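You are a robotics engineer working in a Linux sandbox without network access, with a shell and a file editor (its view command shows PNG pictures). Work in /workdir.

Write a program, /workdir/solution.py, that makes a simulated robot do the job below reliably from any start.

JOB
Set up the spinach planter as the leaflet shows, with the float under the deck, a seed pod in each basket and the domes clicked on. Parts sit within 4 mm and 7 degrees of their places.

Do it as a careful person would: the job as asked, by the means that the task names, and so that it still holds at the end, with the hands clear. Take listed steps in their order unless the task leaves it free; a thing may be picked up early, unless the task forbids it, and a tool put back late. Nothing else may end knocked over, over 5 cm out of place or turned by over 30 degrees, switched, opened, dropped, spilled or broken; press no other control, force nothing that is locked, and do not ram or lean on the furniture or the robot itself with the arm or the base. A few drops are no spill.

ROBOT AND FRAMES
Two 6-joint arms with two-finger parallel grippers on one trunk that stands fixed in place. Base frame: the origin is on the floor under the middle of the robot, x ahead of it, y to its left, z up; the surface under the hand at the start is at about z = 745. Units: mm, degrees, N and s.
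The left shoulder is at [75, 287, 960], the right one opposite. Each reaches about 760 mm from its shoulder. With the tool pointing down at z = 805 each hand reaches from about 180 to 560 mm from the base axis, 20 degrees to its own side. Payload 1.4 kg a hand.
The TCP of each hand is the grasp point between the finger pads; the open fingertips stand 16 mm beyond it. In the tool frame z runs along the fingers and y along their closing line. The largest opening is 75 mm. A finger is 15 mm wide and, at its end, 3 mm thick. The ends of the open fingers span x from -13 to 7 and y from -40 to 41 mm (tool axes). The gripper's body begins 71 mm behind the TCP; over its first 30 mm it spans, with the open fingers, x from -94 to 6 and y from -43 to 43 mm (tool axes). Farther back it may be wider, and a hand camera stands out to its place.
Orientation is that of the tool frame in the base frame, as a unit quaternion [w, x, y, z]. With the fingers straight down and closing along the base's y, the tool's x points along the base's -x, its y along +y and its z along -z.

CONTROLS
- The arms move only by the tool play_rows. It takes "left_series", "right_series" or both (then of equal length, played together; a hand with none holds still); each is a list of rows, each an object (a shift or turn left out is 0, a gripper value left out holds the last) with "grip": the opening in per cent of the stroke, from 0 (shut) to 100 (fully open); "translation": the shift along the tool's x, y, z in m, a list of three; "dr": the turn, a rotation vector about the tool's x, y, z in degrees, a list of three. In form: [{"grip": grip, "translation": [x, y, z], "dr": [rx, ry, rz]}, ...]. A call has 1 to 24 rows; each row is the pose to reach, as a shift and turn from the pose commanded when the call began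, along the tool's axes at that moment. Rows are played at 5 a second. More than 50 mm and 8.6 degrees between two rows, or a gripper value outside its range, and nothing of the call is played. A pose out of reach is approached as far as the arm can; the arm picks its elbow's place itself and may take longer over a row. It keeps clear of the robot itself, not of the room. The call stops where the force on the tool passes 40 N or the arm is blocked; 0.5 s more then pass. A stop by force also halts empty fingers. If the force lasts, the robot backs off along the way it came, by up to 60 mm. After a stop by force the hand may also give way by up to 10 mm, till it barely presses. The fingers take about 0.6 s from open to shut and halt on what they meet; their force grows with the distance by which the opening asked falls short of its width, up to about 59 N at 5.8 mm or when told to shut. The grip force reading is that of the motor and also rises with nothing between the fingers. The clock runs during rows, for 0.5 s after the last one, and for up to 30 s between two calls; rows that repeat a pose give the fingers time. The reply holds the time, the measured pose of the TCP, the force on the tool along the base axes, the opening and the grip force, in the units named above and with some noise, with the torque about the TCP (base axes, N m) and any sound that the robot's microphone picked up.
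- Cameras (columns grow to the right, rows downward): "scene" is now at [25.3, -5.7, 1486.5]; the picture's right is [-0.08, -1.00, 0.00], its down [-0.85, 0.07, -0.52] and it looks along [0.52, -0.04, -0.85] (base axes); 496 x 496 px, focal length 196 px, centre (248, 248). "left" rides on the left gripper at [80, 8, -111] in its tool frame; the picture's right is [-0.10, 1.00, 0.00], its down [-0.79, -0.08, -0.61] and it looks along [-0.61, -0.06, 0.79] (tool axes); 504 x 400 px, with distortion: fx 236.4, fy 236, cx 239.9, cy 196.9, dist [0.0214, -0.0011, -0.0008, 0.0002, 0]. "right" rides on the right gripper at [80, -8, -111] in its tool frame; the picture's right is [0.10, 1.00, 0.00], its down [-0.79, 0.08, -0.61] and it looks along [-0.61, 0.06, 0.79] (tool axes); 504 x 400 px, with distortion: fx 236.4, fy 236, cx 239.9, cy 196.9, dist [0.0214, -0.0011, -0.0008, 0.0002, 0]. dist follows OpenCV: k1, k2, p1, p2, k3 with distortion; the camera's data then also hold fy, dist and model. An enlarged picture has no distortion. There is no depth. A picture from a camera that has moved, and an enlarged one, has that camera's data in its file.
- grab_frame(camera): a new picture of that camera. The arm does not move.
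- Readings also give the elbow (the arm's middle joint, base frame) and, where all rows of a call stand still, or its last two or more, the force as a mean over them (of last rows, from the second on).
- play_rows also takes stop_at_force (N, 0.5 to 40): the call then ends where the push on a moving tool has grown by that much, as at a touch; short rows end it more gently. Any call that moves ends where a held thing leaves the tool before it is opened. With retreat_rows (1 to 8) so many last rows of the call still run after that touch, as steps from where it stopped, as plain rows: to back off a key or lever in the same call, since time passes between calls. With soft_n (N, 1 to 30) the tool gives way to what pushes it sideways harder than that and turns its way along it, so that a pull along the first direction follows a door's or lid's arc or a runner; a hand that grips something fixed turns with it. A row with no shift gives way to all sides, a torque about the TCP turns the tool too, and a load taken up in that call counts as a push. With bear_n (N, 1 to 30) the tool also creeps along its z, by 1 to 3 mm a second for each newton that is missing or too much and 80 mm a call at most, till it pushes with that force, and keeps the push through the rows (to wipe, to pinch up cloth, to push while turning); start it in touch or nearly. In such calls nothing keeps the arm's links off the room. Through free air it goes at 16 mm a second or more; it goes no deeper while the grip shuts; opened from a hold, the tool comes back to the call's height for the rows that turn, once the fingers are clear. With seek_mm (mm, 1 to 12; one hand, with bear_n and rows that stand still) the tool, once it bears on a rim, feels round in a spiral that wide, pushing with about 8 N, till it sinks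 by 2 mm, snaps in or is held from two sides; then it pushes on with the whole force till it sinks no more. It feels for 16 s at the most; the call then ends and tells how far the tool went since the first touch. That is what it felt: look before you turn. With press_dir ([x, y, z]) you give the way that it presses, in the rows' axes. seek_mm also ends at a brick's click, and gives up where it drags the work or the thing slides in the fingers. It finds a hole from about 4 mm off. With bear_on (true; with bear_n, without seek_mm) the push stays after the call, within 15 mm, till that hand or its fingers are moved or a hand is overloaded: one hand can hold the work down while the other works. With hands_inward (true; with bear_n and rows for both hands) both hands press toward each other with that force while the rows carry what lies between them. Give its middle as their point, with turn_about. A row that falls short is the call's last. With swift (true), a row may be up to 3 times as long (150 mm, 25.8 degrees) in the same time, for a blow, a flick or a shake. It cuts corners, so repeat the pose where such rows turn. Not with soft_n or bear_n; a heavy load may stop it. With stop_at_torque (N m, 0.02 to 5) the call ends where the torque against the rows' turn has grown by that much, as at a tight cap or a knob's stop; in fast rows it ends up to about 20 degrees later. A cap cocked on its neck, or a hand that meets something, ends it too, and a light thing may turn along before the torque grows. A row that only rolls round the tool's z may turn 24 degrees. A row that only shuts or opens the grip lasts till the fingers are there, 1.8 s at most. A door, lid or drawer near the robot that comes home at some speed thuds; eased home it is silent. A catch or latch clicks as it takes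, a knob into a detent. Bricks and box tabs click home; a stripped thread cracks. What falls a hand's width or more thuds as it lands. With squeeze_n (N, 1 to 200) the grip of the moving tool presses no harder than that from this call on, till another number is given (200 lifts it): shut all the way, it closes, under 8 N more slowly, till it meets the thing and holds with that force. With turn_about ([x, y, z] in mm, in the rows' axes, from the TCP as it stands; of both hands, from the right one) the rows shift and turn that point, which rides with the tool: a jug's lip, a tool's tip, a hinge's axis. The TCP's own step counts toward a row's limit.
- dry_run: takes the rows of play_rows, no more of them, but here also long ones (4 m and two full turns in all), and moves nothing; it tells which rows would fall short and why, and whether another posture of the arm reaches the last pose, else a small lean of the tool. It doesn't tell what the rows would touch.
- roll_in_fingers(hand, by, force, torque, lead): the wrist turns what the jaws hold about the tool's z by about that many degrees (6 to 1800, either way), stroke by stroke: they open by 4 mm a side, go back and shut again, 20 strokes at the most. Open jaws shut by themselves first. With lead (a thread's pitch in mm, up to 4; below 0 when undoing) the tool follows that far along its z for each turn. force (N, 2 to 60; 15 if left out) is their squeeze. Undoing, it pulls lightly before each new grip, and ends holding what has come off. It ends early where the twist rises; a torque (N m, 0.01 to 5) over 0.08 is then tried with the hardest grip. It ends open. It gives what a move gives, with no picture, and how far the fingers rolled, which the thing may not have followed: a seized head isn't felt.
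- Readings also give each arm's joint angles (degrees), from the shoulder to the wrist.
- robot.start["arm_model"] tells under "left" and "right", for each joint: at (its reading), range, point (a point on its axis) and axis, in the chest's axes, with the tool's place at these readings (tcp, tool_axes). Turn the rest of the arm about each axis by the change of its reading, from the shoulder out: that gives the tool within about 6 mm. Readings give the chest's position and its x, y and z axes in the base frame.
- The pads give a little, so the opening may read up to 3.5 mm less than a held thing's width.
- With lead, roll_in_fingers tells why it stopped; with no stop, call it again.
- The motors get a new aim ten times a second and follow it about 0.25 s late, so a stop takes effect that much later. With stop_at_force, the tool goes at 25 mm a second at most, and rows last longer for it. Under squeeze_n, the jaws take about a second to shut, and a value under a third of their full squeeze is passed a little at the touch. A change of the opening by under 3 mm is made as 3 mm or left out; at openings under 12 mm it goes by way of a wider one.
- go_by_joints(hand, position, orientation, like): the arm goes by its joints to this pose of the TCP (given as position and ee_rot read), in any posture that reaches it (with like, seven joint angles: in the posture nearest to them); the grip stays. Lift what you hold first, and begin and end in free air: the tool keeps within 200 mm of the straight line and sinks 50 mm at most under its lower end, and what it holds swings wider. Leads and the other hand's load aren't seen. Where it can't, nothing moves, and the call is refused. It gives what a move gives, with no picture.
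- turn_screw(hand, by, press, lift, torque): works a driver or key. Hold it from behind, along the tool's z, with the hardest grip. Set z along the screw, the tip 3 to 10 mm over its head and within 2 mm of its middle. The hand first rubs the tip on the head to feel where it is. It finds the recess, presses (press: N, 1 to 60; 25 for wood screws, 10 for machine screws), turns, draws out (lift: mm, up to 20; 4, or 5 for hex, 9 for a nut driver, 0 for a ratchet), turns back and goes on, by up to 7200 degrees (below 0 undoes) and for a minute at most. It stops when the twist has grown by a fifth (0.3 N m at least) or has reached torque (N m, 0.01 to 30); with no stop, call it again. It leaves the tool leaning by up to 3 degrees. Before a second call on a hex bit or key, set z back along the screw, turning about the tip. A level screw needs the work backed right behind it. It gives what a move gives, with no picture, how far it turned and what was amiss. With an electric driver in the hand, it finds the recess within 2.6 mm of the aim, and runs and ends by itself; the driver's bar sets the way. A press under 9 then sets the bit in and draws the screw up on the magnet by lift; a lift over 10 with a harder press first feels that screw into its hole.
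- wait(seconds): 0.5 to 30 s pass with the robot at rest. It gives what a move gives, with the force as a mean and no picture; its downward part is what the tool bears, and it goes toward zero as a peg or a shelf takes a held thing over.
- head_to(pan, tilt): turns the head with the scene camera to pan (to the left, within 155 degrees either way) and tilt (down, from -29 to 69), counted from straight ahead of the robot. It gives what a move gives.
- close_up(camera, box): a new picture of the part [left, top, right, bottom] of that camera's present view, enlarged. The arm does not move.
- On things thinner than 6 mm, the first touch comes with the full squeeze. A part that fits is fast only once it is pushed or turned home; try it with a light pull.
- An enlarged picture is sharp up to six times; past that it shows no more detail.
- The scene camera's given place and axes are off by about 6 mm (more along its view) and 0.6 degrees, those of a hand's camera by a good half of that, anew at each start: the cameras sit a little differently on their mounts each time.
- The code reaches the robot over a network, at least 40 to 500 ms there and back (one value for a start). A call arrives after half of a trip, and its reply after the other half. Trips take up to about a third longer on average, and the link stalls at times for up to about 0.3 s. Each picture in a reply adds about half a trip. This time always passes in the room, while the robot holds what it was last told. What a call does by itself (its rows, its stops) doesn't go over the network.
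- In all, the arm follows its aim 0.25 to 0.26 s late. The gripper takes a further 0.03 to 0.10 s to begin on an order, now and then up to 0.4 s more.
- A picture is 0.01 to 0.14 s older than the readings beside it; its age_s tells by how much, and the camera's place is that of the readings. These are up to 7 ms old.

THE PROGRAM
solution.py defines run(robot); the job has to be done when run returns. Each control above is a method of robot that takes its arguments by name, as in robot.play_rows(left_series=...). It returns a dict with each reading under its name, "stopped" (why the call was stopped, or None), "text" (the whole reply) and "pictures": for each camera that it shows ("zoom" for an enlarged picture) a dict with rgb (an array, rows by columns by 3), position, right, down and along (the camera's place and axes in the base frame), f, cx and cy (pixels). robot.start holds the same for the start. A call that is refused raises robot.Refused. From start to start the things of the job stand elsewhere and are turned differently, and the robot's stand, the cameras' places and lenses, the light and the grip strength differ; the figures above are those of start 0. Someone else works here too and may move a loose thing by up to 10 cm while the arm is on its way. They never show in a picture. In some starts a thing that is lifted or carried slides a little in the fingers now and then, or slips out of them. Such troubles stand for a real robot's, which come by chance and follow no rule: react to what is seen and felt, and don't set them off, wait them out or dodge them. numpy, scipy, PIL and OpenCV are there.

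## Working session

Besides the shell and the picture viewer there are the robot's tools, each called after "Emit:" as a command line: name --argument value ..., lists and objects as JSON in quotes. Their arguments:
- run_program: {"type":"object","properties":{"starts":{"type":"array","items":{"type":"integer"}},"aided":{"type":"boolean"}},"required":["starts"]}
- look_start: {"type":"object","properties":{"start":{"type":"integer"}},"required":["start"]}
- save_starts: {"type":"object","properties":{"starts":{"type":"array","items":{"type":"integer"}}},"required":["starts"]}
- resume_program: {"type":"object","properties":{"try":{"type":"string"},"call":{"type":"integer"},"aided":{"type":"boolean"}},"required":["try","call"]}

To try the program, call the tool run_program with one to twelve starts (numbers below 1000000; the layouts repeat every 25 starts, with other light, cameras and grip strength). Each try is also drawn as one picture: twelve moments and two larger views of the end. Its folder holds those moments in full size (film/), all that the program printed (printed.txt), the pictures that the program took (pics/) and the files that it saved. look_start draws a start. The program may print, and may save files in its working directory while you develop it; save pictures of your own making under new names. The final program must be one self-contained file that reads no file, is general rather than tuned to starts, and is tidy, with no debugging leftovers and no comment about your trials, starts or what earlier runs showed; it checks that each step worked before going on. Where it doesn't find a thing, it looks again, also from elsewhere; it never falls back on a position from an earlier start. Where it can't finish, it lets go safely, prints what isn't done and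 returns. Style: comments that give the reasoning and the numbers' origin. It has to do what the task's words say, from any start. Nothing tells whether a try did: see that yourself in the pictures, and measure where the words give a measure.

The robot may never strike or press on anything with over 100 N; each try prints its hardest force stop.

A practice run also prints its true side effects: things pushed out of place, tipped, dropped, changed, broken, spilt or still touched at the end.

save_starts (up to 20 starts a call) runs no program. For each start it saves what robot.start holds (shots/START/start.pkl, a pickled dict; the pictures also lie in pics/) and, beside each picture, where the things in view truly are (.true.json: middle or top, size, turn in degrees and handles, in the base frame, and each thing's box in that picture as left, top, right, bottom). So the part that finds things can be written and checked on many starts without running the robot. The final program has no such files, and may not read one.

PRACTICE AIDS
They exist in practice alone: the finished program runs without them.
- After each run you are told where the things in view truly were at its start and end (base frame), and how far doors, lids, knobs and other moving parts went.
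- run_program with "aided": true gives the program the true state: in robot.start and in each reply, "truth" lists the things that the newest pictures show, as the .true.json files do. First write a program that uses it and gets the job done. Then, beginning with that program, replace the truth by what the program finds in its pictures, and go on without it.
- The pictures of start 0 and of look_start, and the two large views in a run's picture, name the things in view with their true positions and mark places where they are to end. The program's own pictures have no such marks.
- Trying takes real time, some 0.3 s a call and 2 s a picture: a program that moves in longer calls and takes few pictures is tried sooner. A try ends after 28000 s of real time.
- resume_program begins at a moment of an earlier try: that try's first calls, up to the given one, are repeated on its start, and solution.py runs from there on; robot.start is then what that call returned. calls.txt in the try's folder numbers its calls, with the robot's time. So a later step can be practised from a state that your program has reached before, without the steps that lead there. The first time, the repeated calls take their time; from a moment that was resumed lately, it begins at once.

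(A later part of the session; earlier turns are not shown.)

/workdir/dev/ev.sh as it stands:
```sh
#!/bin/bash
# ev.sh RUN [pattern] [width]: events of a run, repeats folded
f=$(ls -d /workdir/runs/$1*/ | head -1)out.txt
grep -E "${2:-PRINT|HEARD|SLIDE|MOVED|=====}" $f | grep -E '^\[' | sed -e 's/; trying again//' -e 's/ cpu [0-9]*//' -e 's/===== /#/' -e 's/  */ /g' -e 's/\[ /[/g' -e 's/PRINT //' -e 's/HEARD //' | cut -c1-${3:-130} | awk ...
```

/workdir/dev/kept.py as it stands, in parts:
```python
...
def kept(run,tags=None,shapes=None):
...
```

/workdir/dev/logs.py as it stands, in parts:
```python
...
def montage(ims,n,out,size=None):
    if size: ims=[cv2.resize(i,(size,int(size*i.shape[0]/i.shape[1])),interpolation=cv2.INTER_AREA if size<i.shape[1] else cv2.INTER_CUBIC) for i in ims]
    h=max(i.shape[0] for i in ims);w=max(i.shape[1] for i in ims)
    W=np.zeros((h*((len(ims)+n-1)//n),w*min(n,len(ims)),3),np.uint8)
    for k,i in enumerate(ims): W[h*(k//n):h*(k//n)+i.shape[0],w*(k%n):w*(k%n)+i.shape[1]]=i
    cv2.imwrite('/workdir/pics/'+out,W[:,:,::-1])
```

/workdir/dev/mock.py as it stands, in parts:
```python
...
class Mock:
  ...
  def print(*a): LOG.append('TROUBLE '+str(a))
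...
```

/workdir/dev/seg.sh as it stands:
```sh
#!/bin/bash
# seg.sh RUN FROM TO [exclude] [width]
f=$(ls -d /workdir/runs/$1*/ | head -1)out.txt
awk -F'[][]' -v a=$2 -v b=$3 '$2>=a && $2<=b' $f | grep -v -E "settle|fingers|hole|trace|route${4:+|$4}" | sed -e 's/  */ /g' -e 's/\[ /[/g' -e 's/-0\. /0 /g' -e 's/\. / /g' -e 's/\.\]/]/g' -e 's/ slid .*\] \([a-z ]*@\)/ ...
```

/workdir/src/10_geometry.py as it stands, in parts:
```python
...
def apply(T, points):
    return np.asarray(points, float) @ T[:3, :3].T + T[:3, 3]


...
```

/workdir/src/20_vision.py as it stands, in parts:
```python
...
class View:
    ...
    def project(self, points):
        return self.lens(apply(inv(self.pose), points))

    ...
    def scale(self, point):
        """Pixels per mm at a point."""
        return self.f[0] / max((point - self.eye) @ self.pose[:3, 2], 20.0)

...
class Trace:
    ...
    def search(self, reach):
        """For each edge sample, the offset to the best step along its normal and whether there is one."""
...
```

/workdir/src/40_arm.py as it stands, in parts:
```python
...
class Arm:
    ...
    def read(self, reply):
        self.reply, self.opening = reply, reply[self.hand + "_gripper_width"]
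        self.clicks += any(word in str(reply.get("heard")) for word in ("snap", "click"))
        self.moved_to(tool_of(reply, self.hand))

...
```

```bash
cd /workdir && for s in 0 2 3 4 5 7; do echo "== $s"; dev/ev.sh 015_start$s | cut -c1-1800; done; cat dev/base.py dev/logs.py
```

```text
== 0
[51] #0 float | [81] #1 deck | [123] #2 basket | [149] #3 basket | [173] #4 basket | [197] #5 basket | [222] #6 pod | [248] #7 pod | [273] #8 pod | [297] #9 pod | [321] #10 dome | [367] snap None | [371] #11 dome | [404] snap None | [408] #12 dome | [440] snap None | [444] #13 dome | [457] SLIDE dome [-166.8 234.5 50. ] [367.0, -36.0, 861.0] 0 | [460] SLIDE dome [-11.5 58.3 -7.1] [367.0, -36.0, 861.0] 0 | [461] SLIDE dome [3.2 0.3 -11.1] [367.0, -36.0, 861.0] 0 | [463] SLIDE dome [3.2 0.2 -11.6] [367.0, -36.0, 861.0] 0 | [468] SLIDE dome [2.8 0.6 -7. ] [367.0, -36.0, 861.0] 0 | [497] no dome is in sight | [660] GAVE UP a dome is still not in its place | [660] #14 post | [735] #15 post | [767] #16 light bar | [801] done | 
== 2
[54] #0 float | [82] #1 deck | [129] #2 basket | [154] #3 basket | [179] #4 basket | [207] #5 basket | [231] #6 pod | [259] #7 pod | [287] #8 pod | [312] #9 pod | [316] no way to bring a pod to its place | [344] GAVE UP a pod is still not in its place | [344] #10 dome | [365] the dome sits askew in the fingers | [366] no place for the hands to pass the dome | [392] the dome sits askew in the fingers | [393] no place for the hands to pass the dome | [394] GAVE UP a dome is still not in its place | [394] Traceback (most recent call last): | 
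== 3
[53] #0 float | [83] #1 deck | [114] the deck stopped 6 mm short | [146] the deck stopped 5 mm short | [189] MOVED 16.0 [0.29] 0.76 [414.9 75. 821.8] [-0.4 -12.7 0.5] | [189] no way to bring a deck to its place | [205] GAVE UP a deck is still not in its place | [205] Traceback (most recent call last): | 
== 4
[54] #0 float | [82] #1 deck | [138] #2 basket | [167] #3 basket | [192] #4 basket | [223] #5 basket | [250] #6 pod | [277] #7 pod | [307] #8 pod | [334] #9 pod | [360] #10 dome | [391] snap None | [395] #11 dome | [413] MOVED 70.0 [0.71, 0.65] 0.88 [341.7 -74.2 757.1] [-0. -0. 4.9] | [419] the dome stopped 5 mm short | [440] MOVED 38.0 [0.32, 0.43] 0.75 [535.8 -57.6 759. ] [-0.3 1. 4.4] | [462] the dome does not come into line | [492] the dome sits askew in the fingers | [515] SLIDE dome [-5.7 -0.4 -1.2] [397.0, -16.0, 886.0] 1 | [518] thud, thud None | [529] the dome stopped 12 mm short | [530] GAVE UP a dome is still not in its place | [530] Traceback (most recent call last): | 
== 5
[55] #0 float | [86] #1 deck | [135] #2 basket | [162] #3 basket | [189] #4 basket | [215] #5 basket | [228] SLIDE basket [-2.4 2.5 -4.3] [594.0, 84.0, 915.0] 129 | [242] SLIDE basket [-3.1 -5.6 2.4] [541.0, 39.0, 897.0] 42 | [246] SLIDE basket [-2.1 0.6 4.4] [423.0, 21.0, 863.0] 2 | [251] MOVED 70.0 [0.52, 0.56, 0.63] 0.65 [393.1 -65.6 767. ] [0. 0. 6.8] | [251] the tank has been moved | [288] no basket is in sight | [424] GAVE UP a basket is still not in its place | [424] #6 pod | [464] SLIDE pod [-2.1 -1.1 -4.2] [339.0, -147.0, 907.0] 1 | [470] SLIDE pod [-2.9 -1.8 -6.8] [399.0, -146.0, 892.0] 4 | [470] the pod stopped 36 mm short | [478] SLIDE pod [-3.9 -1.6 -11.7] [397.0, -145.0, 893.0] 26 | [478] the pod stopped 34 mm short | [492] SLIDE pod [-2.8 -1.7 -6.8] [409.0, -126.0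, 873.0] 41 | [492] the pod stopped 11 mm short | [496] the pod sits askew in the fingers | [509] the pod is not where it was seen | [531] the pod stopped 39 mm short | [532] GAVE UP a pod is still not in its place | [532] Traceback (most recent call last): | 
== 7
[53] #0 float | [79] #1 deck | [122] #2 basket | [146] #3 basket | [170] #4 basket | [195] #5 basket | [222] #6 pod | [246] #7 pod | [272] #8 pod | [298] #9 pod | [304] the pod is not where it was seen | [455] GAVE UP a pod is still not in its place | [455] #10 dome | [469] SLIDE dome [315.6 -239. -93.9] [480.0, -224.0, 774.0] 0 | [470] SLIDE dome [-7.8 0.1 -7.8] [480.0, -224.0, 774.0] 0 | [474] SLIDE dome [-10.4 -0.1 -10.3] [480.0, -224.0, 774.0] 0 | [477] SLIDE dome [-10.2 -5.5 -7.3] [480.0, -224.0, 774.0] 0 | [479] SLIDE dome [-1.6 0.8 -8.1] [480.0, -224.0, 774.0] 0 | [524] the dome stopped 18 mm short | [528] the dome sits askew in the fingers | [529] no place for the hands to pass the dome | [532] SLIDE dome [2.5 -4.2 0.6] [360.0, -329.0, 823.0] 48 | [580] the dome stopped 18 mm short | [608] the dome stopped 19 mm short | [609] GAVE UP a dome is still not in its place | [609] Traceback (most recent call last): | 
import sys,glob; sys.path.insert(0,'/workdir/dev')
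from logs import *
for _f in sorted(glob.glob('/workdir/src/*.py')): exec(compile(open(_f).read(),_f,'exec'))
np.set_printoptions(precision=2,suppress=True,linewidth=200)
def rectify(v,origin,a,b,na,nb,s,grid=10):
    # picture of the plane origin + i*a + j*b ; s px per mm; centred
    J,I=np.mgrid[0:int(nb*s),0:int(na*s)]
    P=origin+((I/s-na/2)[...,None])*a+((J/s-nb/2)[...,None])*b
    uv=v.project(P).astype(np.float32)
    im=cv2.remap(v.rgb,uv[...,0],uv[...,1],cv2.INTER_CUBIC)
    for k in range(-int(na/2/grid),int(na/2/grid)+1):
        x=int(round((k*grid+na/2)*s)); cv2.line(im,(x,0),(x,8),(0,255,255),1)
        if k%2==0: cv2.putText(im,str(k*grid),(x-10,20),0,0.35,(0,255,255))
    for k in range(-int(nb/2/grid),int(nb/2/grid)+1):
        y=int(round((k*grid+nb/2)*s)); cv2.line(im,(0,y),(8,y),(0,255,255),1); cv2.putText(im,str(k*grid),(10,y+4),0,0.35,(0,255,255))
    return im
def draw(v,items,scale=2,crop=None,found=True):
    im=cv2.resize(v.rgb,None,fx=scale,fy=scale,interpolation=cv2.INTER_CUBIC)
    allp=[]
    for shape,T in items:
        t=Trace(v,shape,T)
        if len(t.points)==0: continue
        off,f=t.search(2)
        for p,o,k in zip(t.pixels,off,f):
            c=(0,255,255) if k and abs(o)<1 else (255,0,255)
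            cv2.circle(im,tuple(np.round(((p+0.5)*scale-0.5)*8).astype(int).tolist()),8,c,-1,cv2.LINE_AA,3)
        allp.append(t.pixels)
    if crop and allp:
        c=(np.vstack(allp).min(0)+np.vstack(allp).max(0))/2*scale
        im=cv2.getRectSubPix(im,(crop,crop),(float(round(c[0])),float(round(c[1]))))
    return im
import pickle,cv2,glob,numpy as np
def find(run):
    f=glob.glob(f'/workdir/runs/{run}*/**/log.pkl',recursive=True); assert len(f)>=1,run; return sorted(f)[0]
def load(run,decode=True):
    out=[]
    with open(find(run),'rb') as f:
        while True:
            try: e=pickle.load(f)
            except Exception: break
            if decode:
                for p in e[2].get('pictures',{}).values(): p['rgb']=cv2.imdecode(p['rgb'],1)
            out.append(e)
    return out
def montage(ims,n,out,size=None):
    if size: ims=[cv2.resize(i,(size,int(size*i.shape[0]/i.shape[1])),interpolation=cv2.INTER_AREA if size<i.shape[1] else cv2.INTER_CUBIC) for i in ims]
    h=max(i.shape[0] for i in ims);w=max(i.shape[1] for i in ims)
    W=np.zeros((h*((len(ims)+n-1)//n),w*min(n,len(ims)),3),np.uint8)
    for k,i in enumerate(ims): W[h*(k//n):h*(k//n)+i.shape[0],w*(k%n):w*(k%n)+i.shape[1]]=i
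    cv2.imwrite('/workdir/pics/'+out,W[:,:,::-1])
```

View /workdir/start0/pics/000_scene.png

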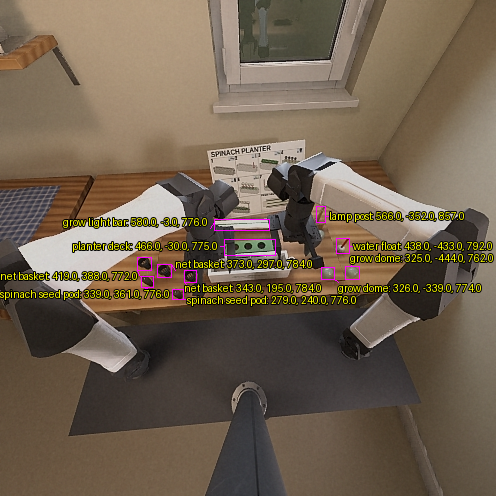

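```bash
cd /workdir && cat > dev/t3.py <<'E'
exec(open('/workdir/dev/kept.py').read())
ims=[]
for run,ns in (('015_start0',(248,404,660,801)),('015_start4',(334,395)),('015_start5',(215,424)),('015_start7',(298,)),):
    K=kept(run,['seated'])
    for n in ns:
        k=min(K,key=lambda k:abs(k['n']-n)); print(run,k['n'],k['shape'].name,k['v'].rgb.shape,k['v'].scale(k['T'][:3,3]))
        v=k['v']; c=v.project(apply(k['tank'],(0,0,80)))
        ims.append(v.rgb[max(0,int(c[1])-110):int(c[1])+110])
montage(ims,3,'a.png')
E
python3 dev/t3.py
```

```text
015_start0 248 pod (496, 496, 3) 1.0878948476928143
015_start0 408 dome (496, 496, 3) 1.1441553681660879
015_start0 662 post (496, 496, 3) 0.9047879338914534
015_start0 801 light bar (496, 496, 3) 1.1282037589676925
015_start4 334 pod (496, 496, 3) 1.102238074696689
015_start4 395 dome (496, 496, 3) 1.1577019421922636
015_start5 215 basket (496, 496, 3) 1.0920623098156952
015_start5 426 pod (496, 496, 3) 1.104429978095345
015_start7 298 pod (496, 496, 3) 1.1056156555520944
```

View /workdir/pics/a.png

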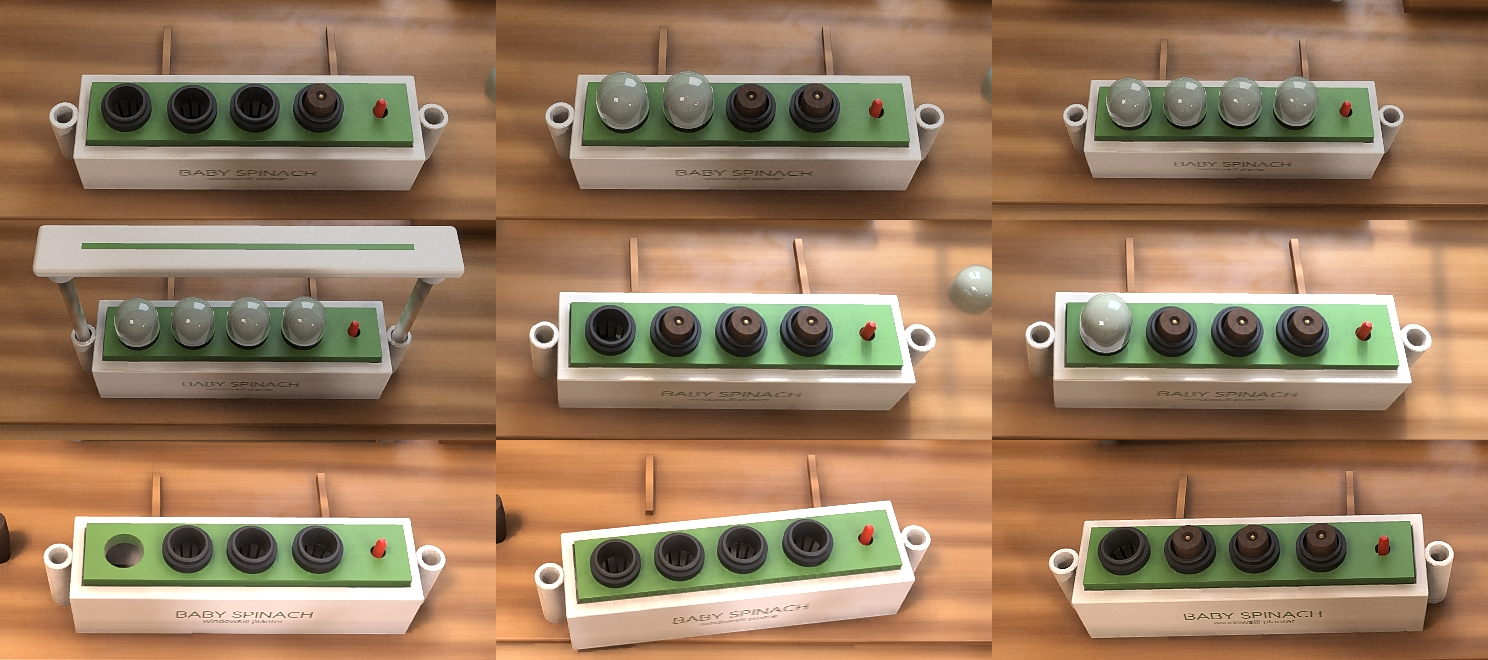

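```bash
cd /workdir && python3 - <<'E'
import re,glob,collections,numpy as np
np.set_printoptions(precision=1,suppress=True,linewidth=200)
for f in sorted(glob.glob('runs/015_*/out.txt')):
    D=collections.defaultdict(list)
    for l in open(f):
        m=re.search(r'\] lower .*\] ([a-z ]+)@.* ERR \[([^\]]*)\] t(\d+)',l)
        if m: D[m[1]].append([float(x) for x in m[2].split()]+[float(m[3])])
    print(f[5:15],' '.join('%s:%s'%(k,' '.join('(%.1f %.1f %.1f t%d)'%tuple(x) for x in v if abs(x[1])<30)) for k,v in D.items()))
E
dev/seg.sh 015_start0 660 801 "survey|again|close" 170 | head -70
```

```text
015_start0 float:(-0.6 -0.3 0.4 t0) (-0.6 -0.4 0.3 t1) deck:(-0.2 -0.3 1.1 t0) (-1.5 0.4 1.2 t0) basket:(-1.5 -0.6 0.5 t0) (-0.7 -0.2 -0.9 t0) (0.2 1.4 -1.9 t0) (-0.4 0.6 0.7 t1) pod:(-2.3 -1.0 0.5 t0) (-1.1 -1.3 -0.3 t1) (-1.7 -0.7 0.4 t0) (-1.4 0.2 -0.4 t0) dome:(0.7 0.5 -0.8 t1) (0.1 0.9 -0.5 t1) (0.4 0.5 -0.9 t1) (-0.1 0.6 -1.0 t1) (-0.8 0.8 -1.2 t2) (-0.5 0.8 -0.6 t2) post:(-9.1 0.4 -3.0 t2) (0.9 0.5 0.8 t0) (1.7 0.4 1.7 t1) light bar:(-0.8 0.3 0.9 t0)
015_start2 float:(-0.2 0.4 0.1 t1) (0.2 0.3 -0.6 t0) deck:(-0.8 0.3 2.3 t1) (-1.8 0.3 2.4 t1) basket:(1.5 -0.6 -0.1 t0) (1.0 -0.3 0.5 t1) (0.1 0.5 -0.9 t1) (1.1 1.1 -1.0 t0) pod:(-1.2 0.2 1.7 t0) (-0.7 0.2 -1.3 t0) (0.3 0.6 -0.5 t1)
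015_start3 float:(-0.5 -0.9 1.6 t1) (-0.2 -1.1 1.4 t0) deck:(-1.9 -0.3 2.9 t1) (-1.7 0.6 2.4 t1) (-1.9 -0.4 2.7 t1) (-1.2 -0.3 3.2 t1) (-0.7 0.6 1.7 t1) (-1.0 -0.2 1.8 t1)
015_start4 float:(-1.2 -0.1 1.3 t0) (-1.2 -0.1 1.6 t0) deck:(-0.7 0.3 2.4 t0) (-1.1 -0.6 1.1 t0) basket:(-2.9 -0.4 -0.3 t1) (0.7 0.4 -0.9 t1) (0.5 0.3 -0.2 t0) (0.1 1.0 0.8 t1) pod:(0.5 -0.5 -1.3 t0) (0.5 0.8 -1.1 t1) (0.6 0.3 -1.1 t1) (0.3 1.0 -1.3 t0) dome:(-1.9 0.2 -0.9 t0) (-2.0 0.5 -0.8 t0) (-2.3 -0.4 -0.2 t2) (-2.3 -0.0 -0.2 t0) (-2.6 -0.7 0.4 t1) (-3.0 -0.6 -0.3 t1) (-7.4 4.9 8.4 t1) (-7.3 4.5 7.9 t6)
015_start5 float:(0.0 0.5 -0.5 t2) (-0.5 0.6 -0.8 t2) deck:(-0.0 -0.2 1.6 t0) (-0.5 -0.6 2.4 t0) basket:(0.4 1.2 -0.3 t1) (0.1 0.4 -0.1 t1) (0.9 1.6 0.4 t1) (-0.5 1.8 1.2 t1) pod:(-0.7 -0.5 -0.7 t0) (-4.6 -5.5 -2.9 t4) (-5.0 -11.7 -6.4 t26) (-8.0 -16.2 -4.8 t41) (-0.7 -1.3 -1.1 t5)
015_start7 float:(1.2 -0.1 -0.1 t0) (1.8 -0.5 -0.6 t0) deck:(-0.8 -0.2 1.5 t0) (-0.6 0.0 2.0 t0) basket:(-0.0 0.5 -0.9 t0) (1.0 -0.5 -0.8 t0) (-0.8 -0.6 0.0 t0) (-0.5 -0.7 1.0 t0) pod:(1.1 0.3 -0.4 t1) (-0.0 0.0 -1.1 t0) (0.4 0.5 -1.1 t0) dome:(-2.4 -1.6 -2.4 t10) (-2.6 -1.9 -2.1 t9) (-1.4 -3.5 -1.7 t7)
[660] PRINT GAVE UP a dome is still not in its place
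[660] ===== 14 post cpu 106
[662] seated post 0.09 0.02 4 1.8 [1.2 0.2 0.1 0.1 1.1 0 ] free 0.11 [0.5 0.7 0.2 0.4 1.3 0 ] TRUE (([200.3, -248 , 100 ]), 0, -90.0)
[665] plan right 3.8 [564.5 -360.9 857 ] tilt 0 q [-14 42 76 40 -35 -50] 34 hold [0 0 115] 40
[668] plan right 2.9 [563.5 -359.7 857.2] tilt 0 q [-14 41 77 40 -35 -50] 34 hold [0 0 115] 40
[671] reach [-0.3 2.2 0.2 0.3 0.1 0.1]
[673] grip [-0.1 2.4 0.6 0.3 -0.1 0.2] width 12.5 14
[677] held 0.87 0.51 26 2.1 [0.7 2.3 0.1 0.9 0 0.1] post@[361 126 943] t1 ERR [-0.5 0.3 1.2] t1
[678] held 0.87 0.64 27 8.5 [-0.6 -2.3 -0.1 -0.8 -0.2 0 ] post@[360 125 943] t1 ERR [-1.5 -0.6 1.1] t1
[678] place q [47 42 54 61 -36 -49] (2.000000000000014, 30)
[687] held 0.84 0.76 26 9.5 [-1.6 -1.4 -1.1 -0.1 0 0 ] post@[365 126 930] t0 ERR [-2.1 -0.3 0.9] t0
[687] lined [2.2 -2.1] 0.4
[694] held 0.73 0.66 24 8.1 [-2 -0.3 -1.1 0 0 0 ] post@[364 126 931] t1 ERR [-4.1 -0.3 -0.3] t1
[694] lined [2.6 -1.3] 0.4
[701] held 0.82 0.66 28 11.3 [-2.2 -0.8 -1.3 -0.1 0 0 ] post@[365 126 931] t1 ERR [-5.7 -1.4 -1.5] t1
[701] lined [2.1 -1.5] 0.4
[702] lower [14.6 1.1] [0.8, 0.5, 0.5] post@[375 135 880] t2 ERR [-9.1 0.4 -3 ] t2
[708] seated post 0.67 0.2 30 1.6 [0 0.1 0 -0.1 0 0 ] free 0.73 [0.6 0.6 -0.8 -0.8 1.9 0 ] TRUE (([21.2, 172 , 100 ]), 0, -31.0)
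[711] plan left 3.5 [387.5 137.4 857 ] tilt 1 q [-10 28 99 58 20 -84] 34 hold [0 0 115] 20
[713] plan left 3.5 [388.4 135.5 856.6] tilt 0 q [-10 28 100 57 20 -84] 34 hold [0 0 115] 20
[716] reach [-1.3 0.5 -1.1 0.1 0.3 -0.3]
[718] grip [-1.4 0.5 -1.2 0.1 0.1 -0.2] width 12.8 14
[721] held 0.88 0.71 22 1.0 [0.1 0 -0.1 -0.1 -0.3 0 ] post@[425 129 944] t0 ERR [0.9 -0.5 0.3] t0
[722] held 0.72 0.7 23 2.5 [0.2 0.9 0.8 -0.3 0.1 0 ] post@[426 130 945] t0 ERR [1.3 0.8 1.1] t0
[722] place q [-10 32 72 81 20 -84] (2.0000000000000284, 30)
[729] held 0.84 0.74 27 1.2 [0.4 -0.7 0.1 0 0 0 ] post@[367 128 934] t0 ERR [0.9 1.5 0.5] t0
[729] lined [0.5 1.5] 0.1
[730] lower [0.1 -0.2] [0.7, 0.6, 1.2] post@[367 128 879] t0 ERR [0.9 0.5 0.8] t0
[735] seated post 0.84 0.73 38 0.5 [-0.4 0.5 0 0.1 -0.1 0 ] free 0.82 [-0.5 0.5 -0.9 0.1 0.1 0 ] TRUE (([0.4, 164 , 120 ]), 0, -31.0)
[735] ===== 15 post cpu 110
[736] seated post 0.15 0.07 7 1.4 [-0.1 -1.7 0 0 0.8 0 ] free 0.15 [0.2 -0.3 0.4 0.8 0.6 0 ] TRUE (([200.2, -248.1, 100 ]), 0, -90.0)
[739] plan right 2.7 [565.2 -286.9 857 ] tilt 0 q [12 48 66 61 17 -107] 34 hold [0 0 115] 20
[742] plan right 1.8 [564.5 -287.8 856.5] tilt 1 q [12 49 65 62 17 -107] 34 hold [0 0 115] 20
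[745] reach [0.8 -0.7 1.7 0 -0.2 -0.1]
[747] grip [0.8 -1 2.2 -0.1 -0.3 -0.1] width 12.8 14
[750] held 0.64 0.09 16 7.7 [-0.5 1.8 0 -0.1 0.4 0 ] post@[470 -198 943] t1 ERR [0.7 0.2 0.9] t0
[751] held 1.0 1.0 10 2.3 [0.5 -0.9 1.3 -0.1 -0.1 0 ] post@[470 -199 944] t0 ERR [1 -0.6 2.2] t0
[751] place q [26 31 74 75 18 -92] (2.000000000000057, 30)
[760] held 0 0 0 0 [0 0 0 0 0 0] post@[364 -201 934] t0 ERR [1.9 0.7 2.7] t1
[760] lined [0.7 1.7] 0.6
[761] lower [1.8 -0.3] [-0.4, 0.8, 3.2] post@[366 -200 879] t0 ERR [1.7 0.4 1.7] t1
[767] seated post 0.83 0.7 38 0.4 [0.1 0.4 0 -0.1 0 0 ] free 0.83 [0.2 0.4 -0.7 0 0.1 0 ] TRUE (([0.5, -164.1, 120 ]), 0, -94.0)
[767] ===== 16 light bar cpu 111
[768] seated light bar 0.11 0.04 21 4.5 [0.6 -1.8 0.1 0.7 -0.4 -1.4] free 0.15 [-0.2 -1.4 2.2 5.6 -5.1 -0.1] TRUE (([214.4, 27 , 19 ]), 0, 89.0)
[771] plan right 8.4 [581.7 -11.1 786 ] tilt 0 q [23 70 43 43 -36 -59] 70 hold [0.4 0 26 ] 41
[774] plan right 7.2 [578.8 -9.1 785.1] tilt 0 q [24 73 37 49 -31 -59] 70 hold [0.4 0 26 ] 36
[777] reach [0.4 0.4 1.8 0.1 -0.2 0.4]
[779] grip [0.3 0.2 2.2 0.1 -0.3 0.3] width 48.8 50
[782] held 0.98 0.96 128 3.0 [0.4 0.2 1.4 0.1 0.1 -0.4] light bar@[364 -37 1012] t0 ERR [0.4 0.7 2.4] t1
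[783] held 0.69 0.41 69 2.6 [-0.8 -0.8 -0.3 -0.1 0.2 0.1] light bar@[363 -37 1012] t1 ERR [-0.3 -0.1 2.1] t1
[783] place q [34 10 87 57 -27 -50] (4.999999999999986, 66)
[789] held 0.71 0.45 72 8.7 [-1.3 -1.5 -1.1 -0.1 0.2 0.1] light bar@[364 -37 1000] t0 ERR [-0.3 -0.1 1.1] t0
[789] lined [2.3 0.2] 0.1
[793] held 0.73 0.47 74 0.5 [-0.1 0.3 0.1 0 0.1 0 ] light bar@[365 -36 1001] t0 ERR [-0.3 0.7 0.9] t0
[793] lined [0.8 0 ] 0.1
[795] held 0.69 0.41 70 0.3 [0.1 0 0 0 0.1 0 ] light bar@[365 -36 981] t0 ERR [-0.8 0.3 0.9] t0
[795] lower [1.3 0.4] [0.9, 1.0, -0.5] light bar@[365 -36 981] t0 ERR [-0.8 0.3 0.9] t0
[801] seated light bar 0.73 0.42 134 3.2 [-2.4 0.2 -0.5 0.4 0.8 0.1] free 0.78 [-1.1 0.2 -3 -0.6 1.5 -0.6] TRUE (([-0.7, 0 , 215 ]), 0, 90.0)
[801] PRINT done
```

```bash
cd /workdir && cat dev/trace.py; python3 dev/trace.py 015_start5 238 256 deck | cut -c1-150; dev/seg.sh 015_start5 215 290 "survey" 160 | head -50; ls runs/015_start5 | head -30; grep -i -A12 "side effect" runs/015_start5/*.txt | head -30
```

```text
"""trace.py RUN FROM TO name... : changes of the true poses"""
import sys; sys.path.insert(0,'/workdir/dev')
from logs import *
L=load(sys.argv[1],False); a,b=int(sys.argv[2]),int(sys.argv[3]); seen={}
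for i,(n,k,r) in enumerate(L):
    out=[]
    for t in r.get('truth',[]):
        if any(w in t['name'] for w in sys.argv[4:]):
            key=(t['name'],tuple(t['centre']),t.get('tilt'))
            if key not in seen: out.append('%s %s t%s y%s'%(t['name'].split()[-1],[int(v) for v in t['centre']],t.get('tilt'),t.get('yaw')))
            seen[key]=1
    if a<=i<=b and (out or r.get('stopped')): print(i,n,'%.1f'%r.get('clock',0),'; '.join(out),r.get('stopped') or '')
246 play_rows 433.2 deck [395, -79, 827] t0 y-83.0 
[215] seated basket 0.99 0.97 82 0.3 [0 -0.7 -0.1 0.2 0.2 0 ] free 0.93 [0.2 -0.4 -1.3 0.6 0.7 0 ] TRUE (([-0.1, 50.9, 65 ]), 0, -53.0)
[215] ===== 5 basket cpu 46
[216] seated basket 0.25 0.09 19 3.3 [1.7 3.1 0.1 -0.3 0.2 0 ] free 0.27 [3.9 4.4 1.6 1.9 -3.9 -0.1] TRUE (([-0.1, 50.9, 65 ]), 0, -53.0)
[219] plan left 14.7 [572.2 395.3 763.9] tilt 180 q [14 68 49 60 -1 -75] 64 hold [0 0 44] 180
[221] again [(0.93, 'basket@[571 393 773] t180 ERR [1.5 4.6 0.1] t180')]
[221] plan left 13.7 [571.5 393.3 764.6] tilt 180 q [13 68 50 60 -1 -75] 64 hold [0 0 44] 180
[223] close 0.9 0.63 73 1.0 [-0.5 -0.4 0.5 0.2 0 0 ] basket@[571 393 774] t180 ERR [1 4.3 0.6] t180
[224] reach [-1.1 -0.9 0.9 -0.2 0.1 0.2]
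[226] grip [-0.7 -0.7 1.8 -0.1 0 0.1] width 42.5 44
[228] SLIDE basket [-2.4 2.5 -4.3] [594.0, 84.0, 915.0] 129
[230] held 1.0 1.0 53 3.7 [0 1.2 0.7 -0.2 0 0 ] basket@[531 -61 942] t105 ERR [0.4 -4.1 3.8] t104
[230] meet [530.3 -88.1 935.3] [-25.9 52.8 66.9 -2.6 60.1 -11.5] [6.5 41.6 117.7 -70.9 -69.2 -44.8] hold [0 0 47] 20
[234] reach [-0.3 0.5 -1.5 -0.1 0.1 0.1]
[236] grip [-1.2 0.7 -2.9 -0.1 0.5 0.3] width 42.5 44
[242] SLIDE basket [-3.1 -5.6 2.4] [541.0, 39.0, 897.0] 42
[244] held 0.3 0.05 16 4.7 [-1.5 3.1 3.7 2.2 1 -0.1] basket@[475 41 878] t2 ERR [2.2 2.7 8.4] t1
[245] place q [27 64 30 85 -20 101] (7.00000000000005, 60)
[246] SLIDE basket [-2.1 0.6 4.4] [423.0, 21.0, 863.0] 2
[251] MOVED 70.0 [0.52, 0.56, 0.63] 0.65 [393.1 -65.6 767 ] [0 0 6.8]
[251] lined [38.2 -10.5] 47.1
[251] PRINT the tank has been moved; trying again
[254] held 0.95 0.85 56 0.4 [0.2 0 0 0 -0.1 0 ] basket@[438 45 888] t1 ERR [1.1 1.9 1.6] t1
[255] place q [29 56 42 83 -20 96] (6.99999996990347, 60)
[258] lined [0.5 0.6] 0.3
[259] lower [1.7 0.8] [1.0, -0.2, 2.0] basket@[382 43 840] t0 ERR [-0.5 1.8 1.2] t1
[264] seated basket 0.91 0.77 70 3.0 [-2.1 -1.2 -0.2 0.1 0.6 0 ] free 0.86 [1.1 -0.3 -7.8 0.5 1.5 0 ] TRUE (([3.4, 106.7, 55 ]), 0, -69.0)
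[288] PRINT no basket is in sight; trying again
calls.txt
film
film.png
keep.pkl
log.pkl
out.txt
pics
printed.txt
solution.py
state00.pkl
state01.pkl
state02.pkl
state03.pkl
state04.pkl
state05.pkl
state06.pkl
```

```bash
cd /workdir && dev/seg.sh 015_start4 395 530 "survey|seated|push|place q|reach" 150 | head -60
```

```text
[395] ===== 11 dome cpu 121
[399] plan right 2.7 [416.9 -536.2 766.9] tilt 21 q [-42 57 70 59 -11 53] 64 hold [0 0 17] 10
[401] again [(0.89, 'dome@[418 -537 769] t21 ERR [0.2 2.6 0.8] t18')]
[401] plan right 2.0 [417.8 -536.5 768.1] tilt 21 q [-42 58 69 60 -11 52] 64 hold [0 0 17] 10
[403] close 0.89 0.63 71 0.8 [0.3 0 0.4 0.3 -0.6 -0.2] dome@[418 -537 769] t21 ERR [0.3 2.4 1.1] t18
[406] grip [-0.5 1.1 0.3 -0.1 -0.1 0 ] width 43.4 44
[410] held 0.76 0.38 38 5.5 [0.8 1.5 1.6 0.8 -1 0 ] dome@[384 -85 895] t1 ERR [-1.9 0.2 -0.1] t3
[413] MOVED 70.0 [0.71, 0.65] 0.88 [341.7 -74.2 757.1] [0 0 4.9]
[416] lined [0.4 0.8] 0.6
[417] lower [0.4 0 ] [-0.2, 0.0, 1.0] dome@[337 -24 871] t0 ERR [-2.3 -0.4 -0.2] t2
[418] lined [0.4 0 ] 0.6
[419] lower [0.7 5 ] [0.5, 1.1, 4.5] dome@[337 -23 867] t0 ERR [-2.3 0 -0.2] t0
[419] PRINT the dome stopped 5 mm short; trying again
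[422] held 0.98 0.92 42 1.0 [-0.2 0 0.1 0.4 -0.4 0 ] dome@[399 -19 897] t1 ERR [-1.9 -1 -0.2] t0
[426] lined [0.2 0.2] 0.6
[427] lower [0.2 0.6] [0.5, -0.5, 0.2] dome@[337 -24 871] t0 ERR [-2.6 -0.7 0.4] t1
[428] lined [0.2 0.6] 0.6
[429] lower [0.6 4.9] [1.3, 0.5, 4.4] dome@[337 -24 867] t0 ERR [-3 -0.6 -0.3] t1
[440] MOVED 38.0 [0.32, 0.43] 0.75 [535.8 -57.6 759 ] [-0.3 1 4.4]
[440] plan right 1.8 [256.1 -492.1 772.8] tilt 0 q [-49 26 124 31 -2 27] 64 hold [0 0 17] 0
[442] again [(0.81, 'dome@[259 -497 773] t1 ERR [-2.5 4.1 10.8] t0')]
[442] plan right 1.4 [258.6 -497.2 772.1] tilt 1 q [-49 26 122 32 -2 27] 64 hold [0 0 17] 0
[444] close 0.86 0.72 71 4.9 [-1.1 -0.8 -1.3 0.1 -1.1 0 ] dome@[257 -498 771] t2 ERR [-3.9 3.3 9.5] t0
[448] grip [-0.5 0.6 -1.4 0.2 0.1 0.1] width 42.5 44
[452] held 1.0 1.0 40 10.3 [0.3 -0.1 -1.7 0.8 -0.5 0 ] dome@[397 -16 893] t1 ERR [-1.7 -5.3 7.8] t1
[462] lined [24.7 11.2] 0.6
[462] PRINT the dome does not come into line; trying again
[465] held 0.98 0.95 47 5.8 [-0.6 0.2 -0.9 0.4 0.4 0 ] dome@[277 -29 893] t1 ERR [0.5 -3.9 6.5] t1
[475] lined [21.4 13.1] 1.2
[475] PRINT the dome does not come into line; trying again
[478] held 0.22 0.22 11 8.1 [0.8 0.8 0.5 -0.3 0 0 ] dome@[281 -27 894] t0 ERR [2.2 -7.2 0.5] t14
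[488] lined [8.2 12.9] 0.8
[488] PRINT the dome does not come into line; trying again
[491] held 0.72 0.51 38 0.5 [0 0.6 -0.8 0.3 0.3 0.1] dome@[445 -14 895] t1 ERR [1.1 -3.2 2.2] t22
[504] plan right 3.1 [250.8 -500 766.5] tilt 11 q [-53 17 137 15 -3 40] 64 hold [0 0 20] 0
[506] again [(0.85, 'dome@[251 -499 773] t0 ERR [-3 7.2 10.8] t0')]
[506] plan right 1.5 [251 -499 772] tilt 0 q [-53 24 127 30 -1 53] 64 hold [0 0 17] 0
[508] close 0.88 0.58 70 11.0 [2.1 -2.2 -1.1 -0.1 0.7 0 ] dome@[253 -501 772] t1 ERR [-0.8 5 9.6] t0
[513] grip [0.1 0.5 0.3 -0.2 -0.3 -0.2] width 42.3 44
[515] SLIDE dome [-5.7 -0.4 -1.2] [397.0, -16.0, 886.0] 1
[516] held 0.89 0.72 39 3.9 [0.9 -0.9 -0.1 -0.8 -0.3 0 ] dome@[398 -17 895] t1 ERR [-7.6 5.9 9.2] t1
[518] HEARD thud, thud None
[520] lined [0.4 0.2] 0.3
[521] lower [0.7 4.7] [1.3, -0.2, 4.6] dome@[338 -23 875] t0 ERR [-7.4 4.9 8.4] t1
[528] lined [0.7 4.5] 0.3
[529] lower [1.9 12.1] [2.0, 0.5, 8.9] dome@[339 -23 874] t0 ERR [-7.3 4.5 7.9] t6
[529] PRINT the dome stopped 12 mm short; trying again
[530] PRINT GAVE UP a dome is still not in its place
[530] PRINT Traceback (most recent call last):
```

```bash
cd /workdir && dev/seg.sh 015_start2 312 394 "seated|push|place q|reach" 170 | head -40; dev/seg.sh 015_start7 455 530 "survey|seated|push|place q|reach|SLIDE" 170 | head -30
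```

```text
[312] ===== 9 pod cpu 91
[316] survey 0.93 dome@[378 -468 774] t0 ERR [-1.8 2.5 -0.4] t0
[316] survey 0.93 dome@[279 -379 774] t0 ERR [-1.4 1.4 -0.4] t0
[316] survey 0.9 dome@[494 -539 762] t0 ERR [113.5 -68.4 -12.3] t0
[316] survey 0.83 pod@[592 145 757] t84 ERR [0.4 3 -0.2] t84
[316] survey 0.81 dome@[271 -594 762] t0 ERR [3.3 -7.7 0 ] t180
[316] PRINT no way to bring a pod to its place; trying again
[320] survey 0.93 dome@[378 -468 774] t0 ERR [-1.8 2.5 -0.3] t0
[320] survey 0.92 dome@[279 -379 774] t0 ERR [-1.4 1.3 -0.4] t0
[320] survey 0.91 dome@[494 -539 762] t0 ERR [113.5 -68.4 -12.3] t0
[320] survey 0.83 pod@[592 145 757] t84 ERR [0.4 3 -0.2] t84
[320] survey 0.79 dome@[271 -595 762] t0 ERR [3.2 -7.8 0 ] t180
[320] PRINT no way to bring a pod to its place; trying again
[324] survey 0.93 dome@[378 -468 774] t0 ERR [-1.8 2.4 -0.4] t0
[324] survey 0.92 dome@[279 -379 774] t0 ERR [-1.2 1.3 -0.4] t0
[324] survey 0.9 dome@[494 -539 762] t0 ERR [113.6 -68.5 -12.3] t0
[324] survey 0.83 pod@[592 145 757] t84 ERR [0.4 3 -0.2] t84
[324] survey 0.8 dome@[271 -594 762] t0 ERR [3.2 -7.7 0 ] t180
[324] PRINT no way to bring a pod to its place; trying again
[328] survey 0.93 dome@[378 -468 774] t0 ERR [-1.8 2.5 -0.4] t0
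[328] survey 0.93 dome@[279 -379 774] t0 ERR [-1.3 1.3 -0.4] t0
[328] survey 0.9 dome@[494 -539 762] t0 ERR [113.5 -68.4 -12.3] t0
[328] survey 0.84 pod@[592 145 757] t84 ERR [0.4 3 -0.2] t84
[328] survey 0.82 dome@[271 -594 762] t0 ERR [3.1 -7.7 0 ] t180
[328] PRINT no way to bring a pod to its place; trying again
[332] survey 0.93 dome@[279 -379 774] t0 ERR [-1.4 1.3 -0.4] t0
[332] survey 0.93 dome@[378 -468 774] t0 ERR [-1.8 2.5 -0.3] t0
[332] survey 0.9 dome@[494 -539 762] t0 ERR [113.6 -68.4 -12.3] t0
[332] survey 0.83 pod@[592 145 757] t84 ERR [0.4 3 -0.2] t84
[332] survey 0.8 dome@[271 -594 762] t0 ERR [3.2 -7.7 0 ] t180
[332] PRINT no way to bring a pod to its place; trying again
[336] survey 0.94 dome@[378 -468 774] t0 ERR [-1.7 2.4 -0.3] t0
[336] survey 0.93 dome@[279 -379 774] t0 ERR [-1.4 1.3 -0.4] t0
[336] survey 0.91 dome@[494 -539 762] t0 ERR [113.6 -68.4 -12.3] t0
[336] survey 0.83 pod@[592 145 757] t84 ERR [0.4 3 -0.2] t84
[336] survey 0.79 dome@[271 -594 762] t0 ERR [3.1 -7.8 0 ] t180
[336] PRINT no way to bring a pod to its place; trying again
[340] survey 0.95 dome@[379 -469 774] t0 ERR [-1.6 2.3 -0.3] t0
[340] survey 0.93 dome@[279 -379 774] t0 ERR [-1.4 1.3 -0.4] t0
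[340] survey 0.9 dome@[494 -539 762] t0 ERR [113.6 -68.4 -12.3] t0
[455] PRINT GAVE UP a pod is still not in its place
[455] ===== 10 dome cpu 117
[460] plan right 4.1 [537.5 -319 766.7] tilt 23 q [-2 56 69 57 19 88] 64 hold [0 0 17] 40
[462] again [(0.96, 'dome@[540 -317 768] t20 ERR [97.2 53.5 6.2] t180')]
[462] plan right 3.2 [540.4 -317.2 767.5] tilt 20 q [-1 57 68 58 21 91] 64 hold [0 0 17] 40
[464] close 0.92 0.83 80 1.2 [-0.4 0.1 0.7 -0.3 -0.4 -0.1] dome@[540 -317 769] t20 ERR [96.7 53.7 7 ] t180
[467] grip [0.2 0.3 0.2 0.1 -0.1 0 ] width 42.7 44
[471] held 0.94 0.9 51 1.5 [-0.4 -0.1 0.3 -0.2 0 0 ] dome@[410 190 896] t0 ERR [-76.6 401.8 121.8] t0
[476] lined [0.3 0.9] 0.9
[477] lower [0.3 1.3] [1.1, 1.8, 1.6] dome@[413 189 872] t0 ERR [-74.2 400.3 98.1] t0
[478] lined [0.5 1.3] 1.1
[479] lower [1.2 4.8] [1.2, 0.1, 4.3] dome@[413 190 867] t0 ERR [-74.5 401.7 92.5] t0
[488] plan right 4.1 [355.5 -321.9 767.1] tilt 22 q [-2 23 129 30 19 90] 64 hold [0 0 17] 40
[490] again [(0.96, 'dome@[359 -322 768] t18 ERR [1.3 -1 0.1] t17')]
[490] plan right 3.3 [359.1 -321.9 767.4] tilt 18 q [0 24 128 32 23 95] 64 hold [0 0 17] 40
[492] close 0.95 0.85 82 1.7 [-0.3 0 1.1 -0.3 0 0 ] dome@[359 -322 769] t18 ERR [1 -0.9 1.2] t17
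[495] grip [-1.7 -0.1 -0.9 0.2 0.4 -0.1] width 42.9 44
[499] held 0.75 0.44 39 2.0 [-0.5 -0.3 0.4 -0.4 0.9 0 ] dome@[411 190 897] t1 ERR [-1.2 -0.5 0.1] t1
[509] lined [1.5 6.2] 0.1
[516] lined [2 6.3] 0.0
[523] lined [2.8 6.5] 0.0
[524] lower [8.4 17.8] [2.1, 3.1, 5.6] dome@[418 195 889] t3 ERR [-2.4 -1.6 -2.4] t10
[524] PRINT the dome stopped 18 mm short; trying again
[527] held 0.4 0.19 21 6.5 [-0.2 -0.2 1.1 0.1 0 0 ] dome@[414 189 895] t0 ERR [-1.4 -1.8 -0.6] t13
[529] PRINT no place for the hands to pass the dome; trying again
[530] PRINT no place for the hands to pass the dome; trying again
```

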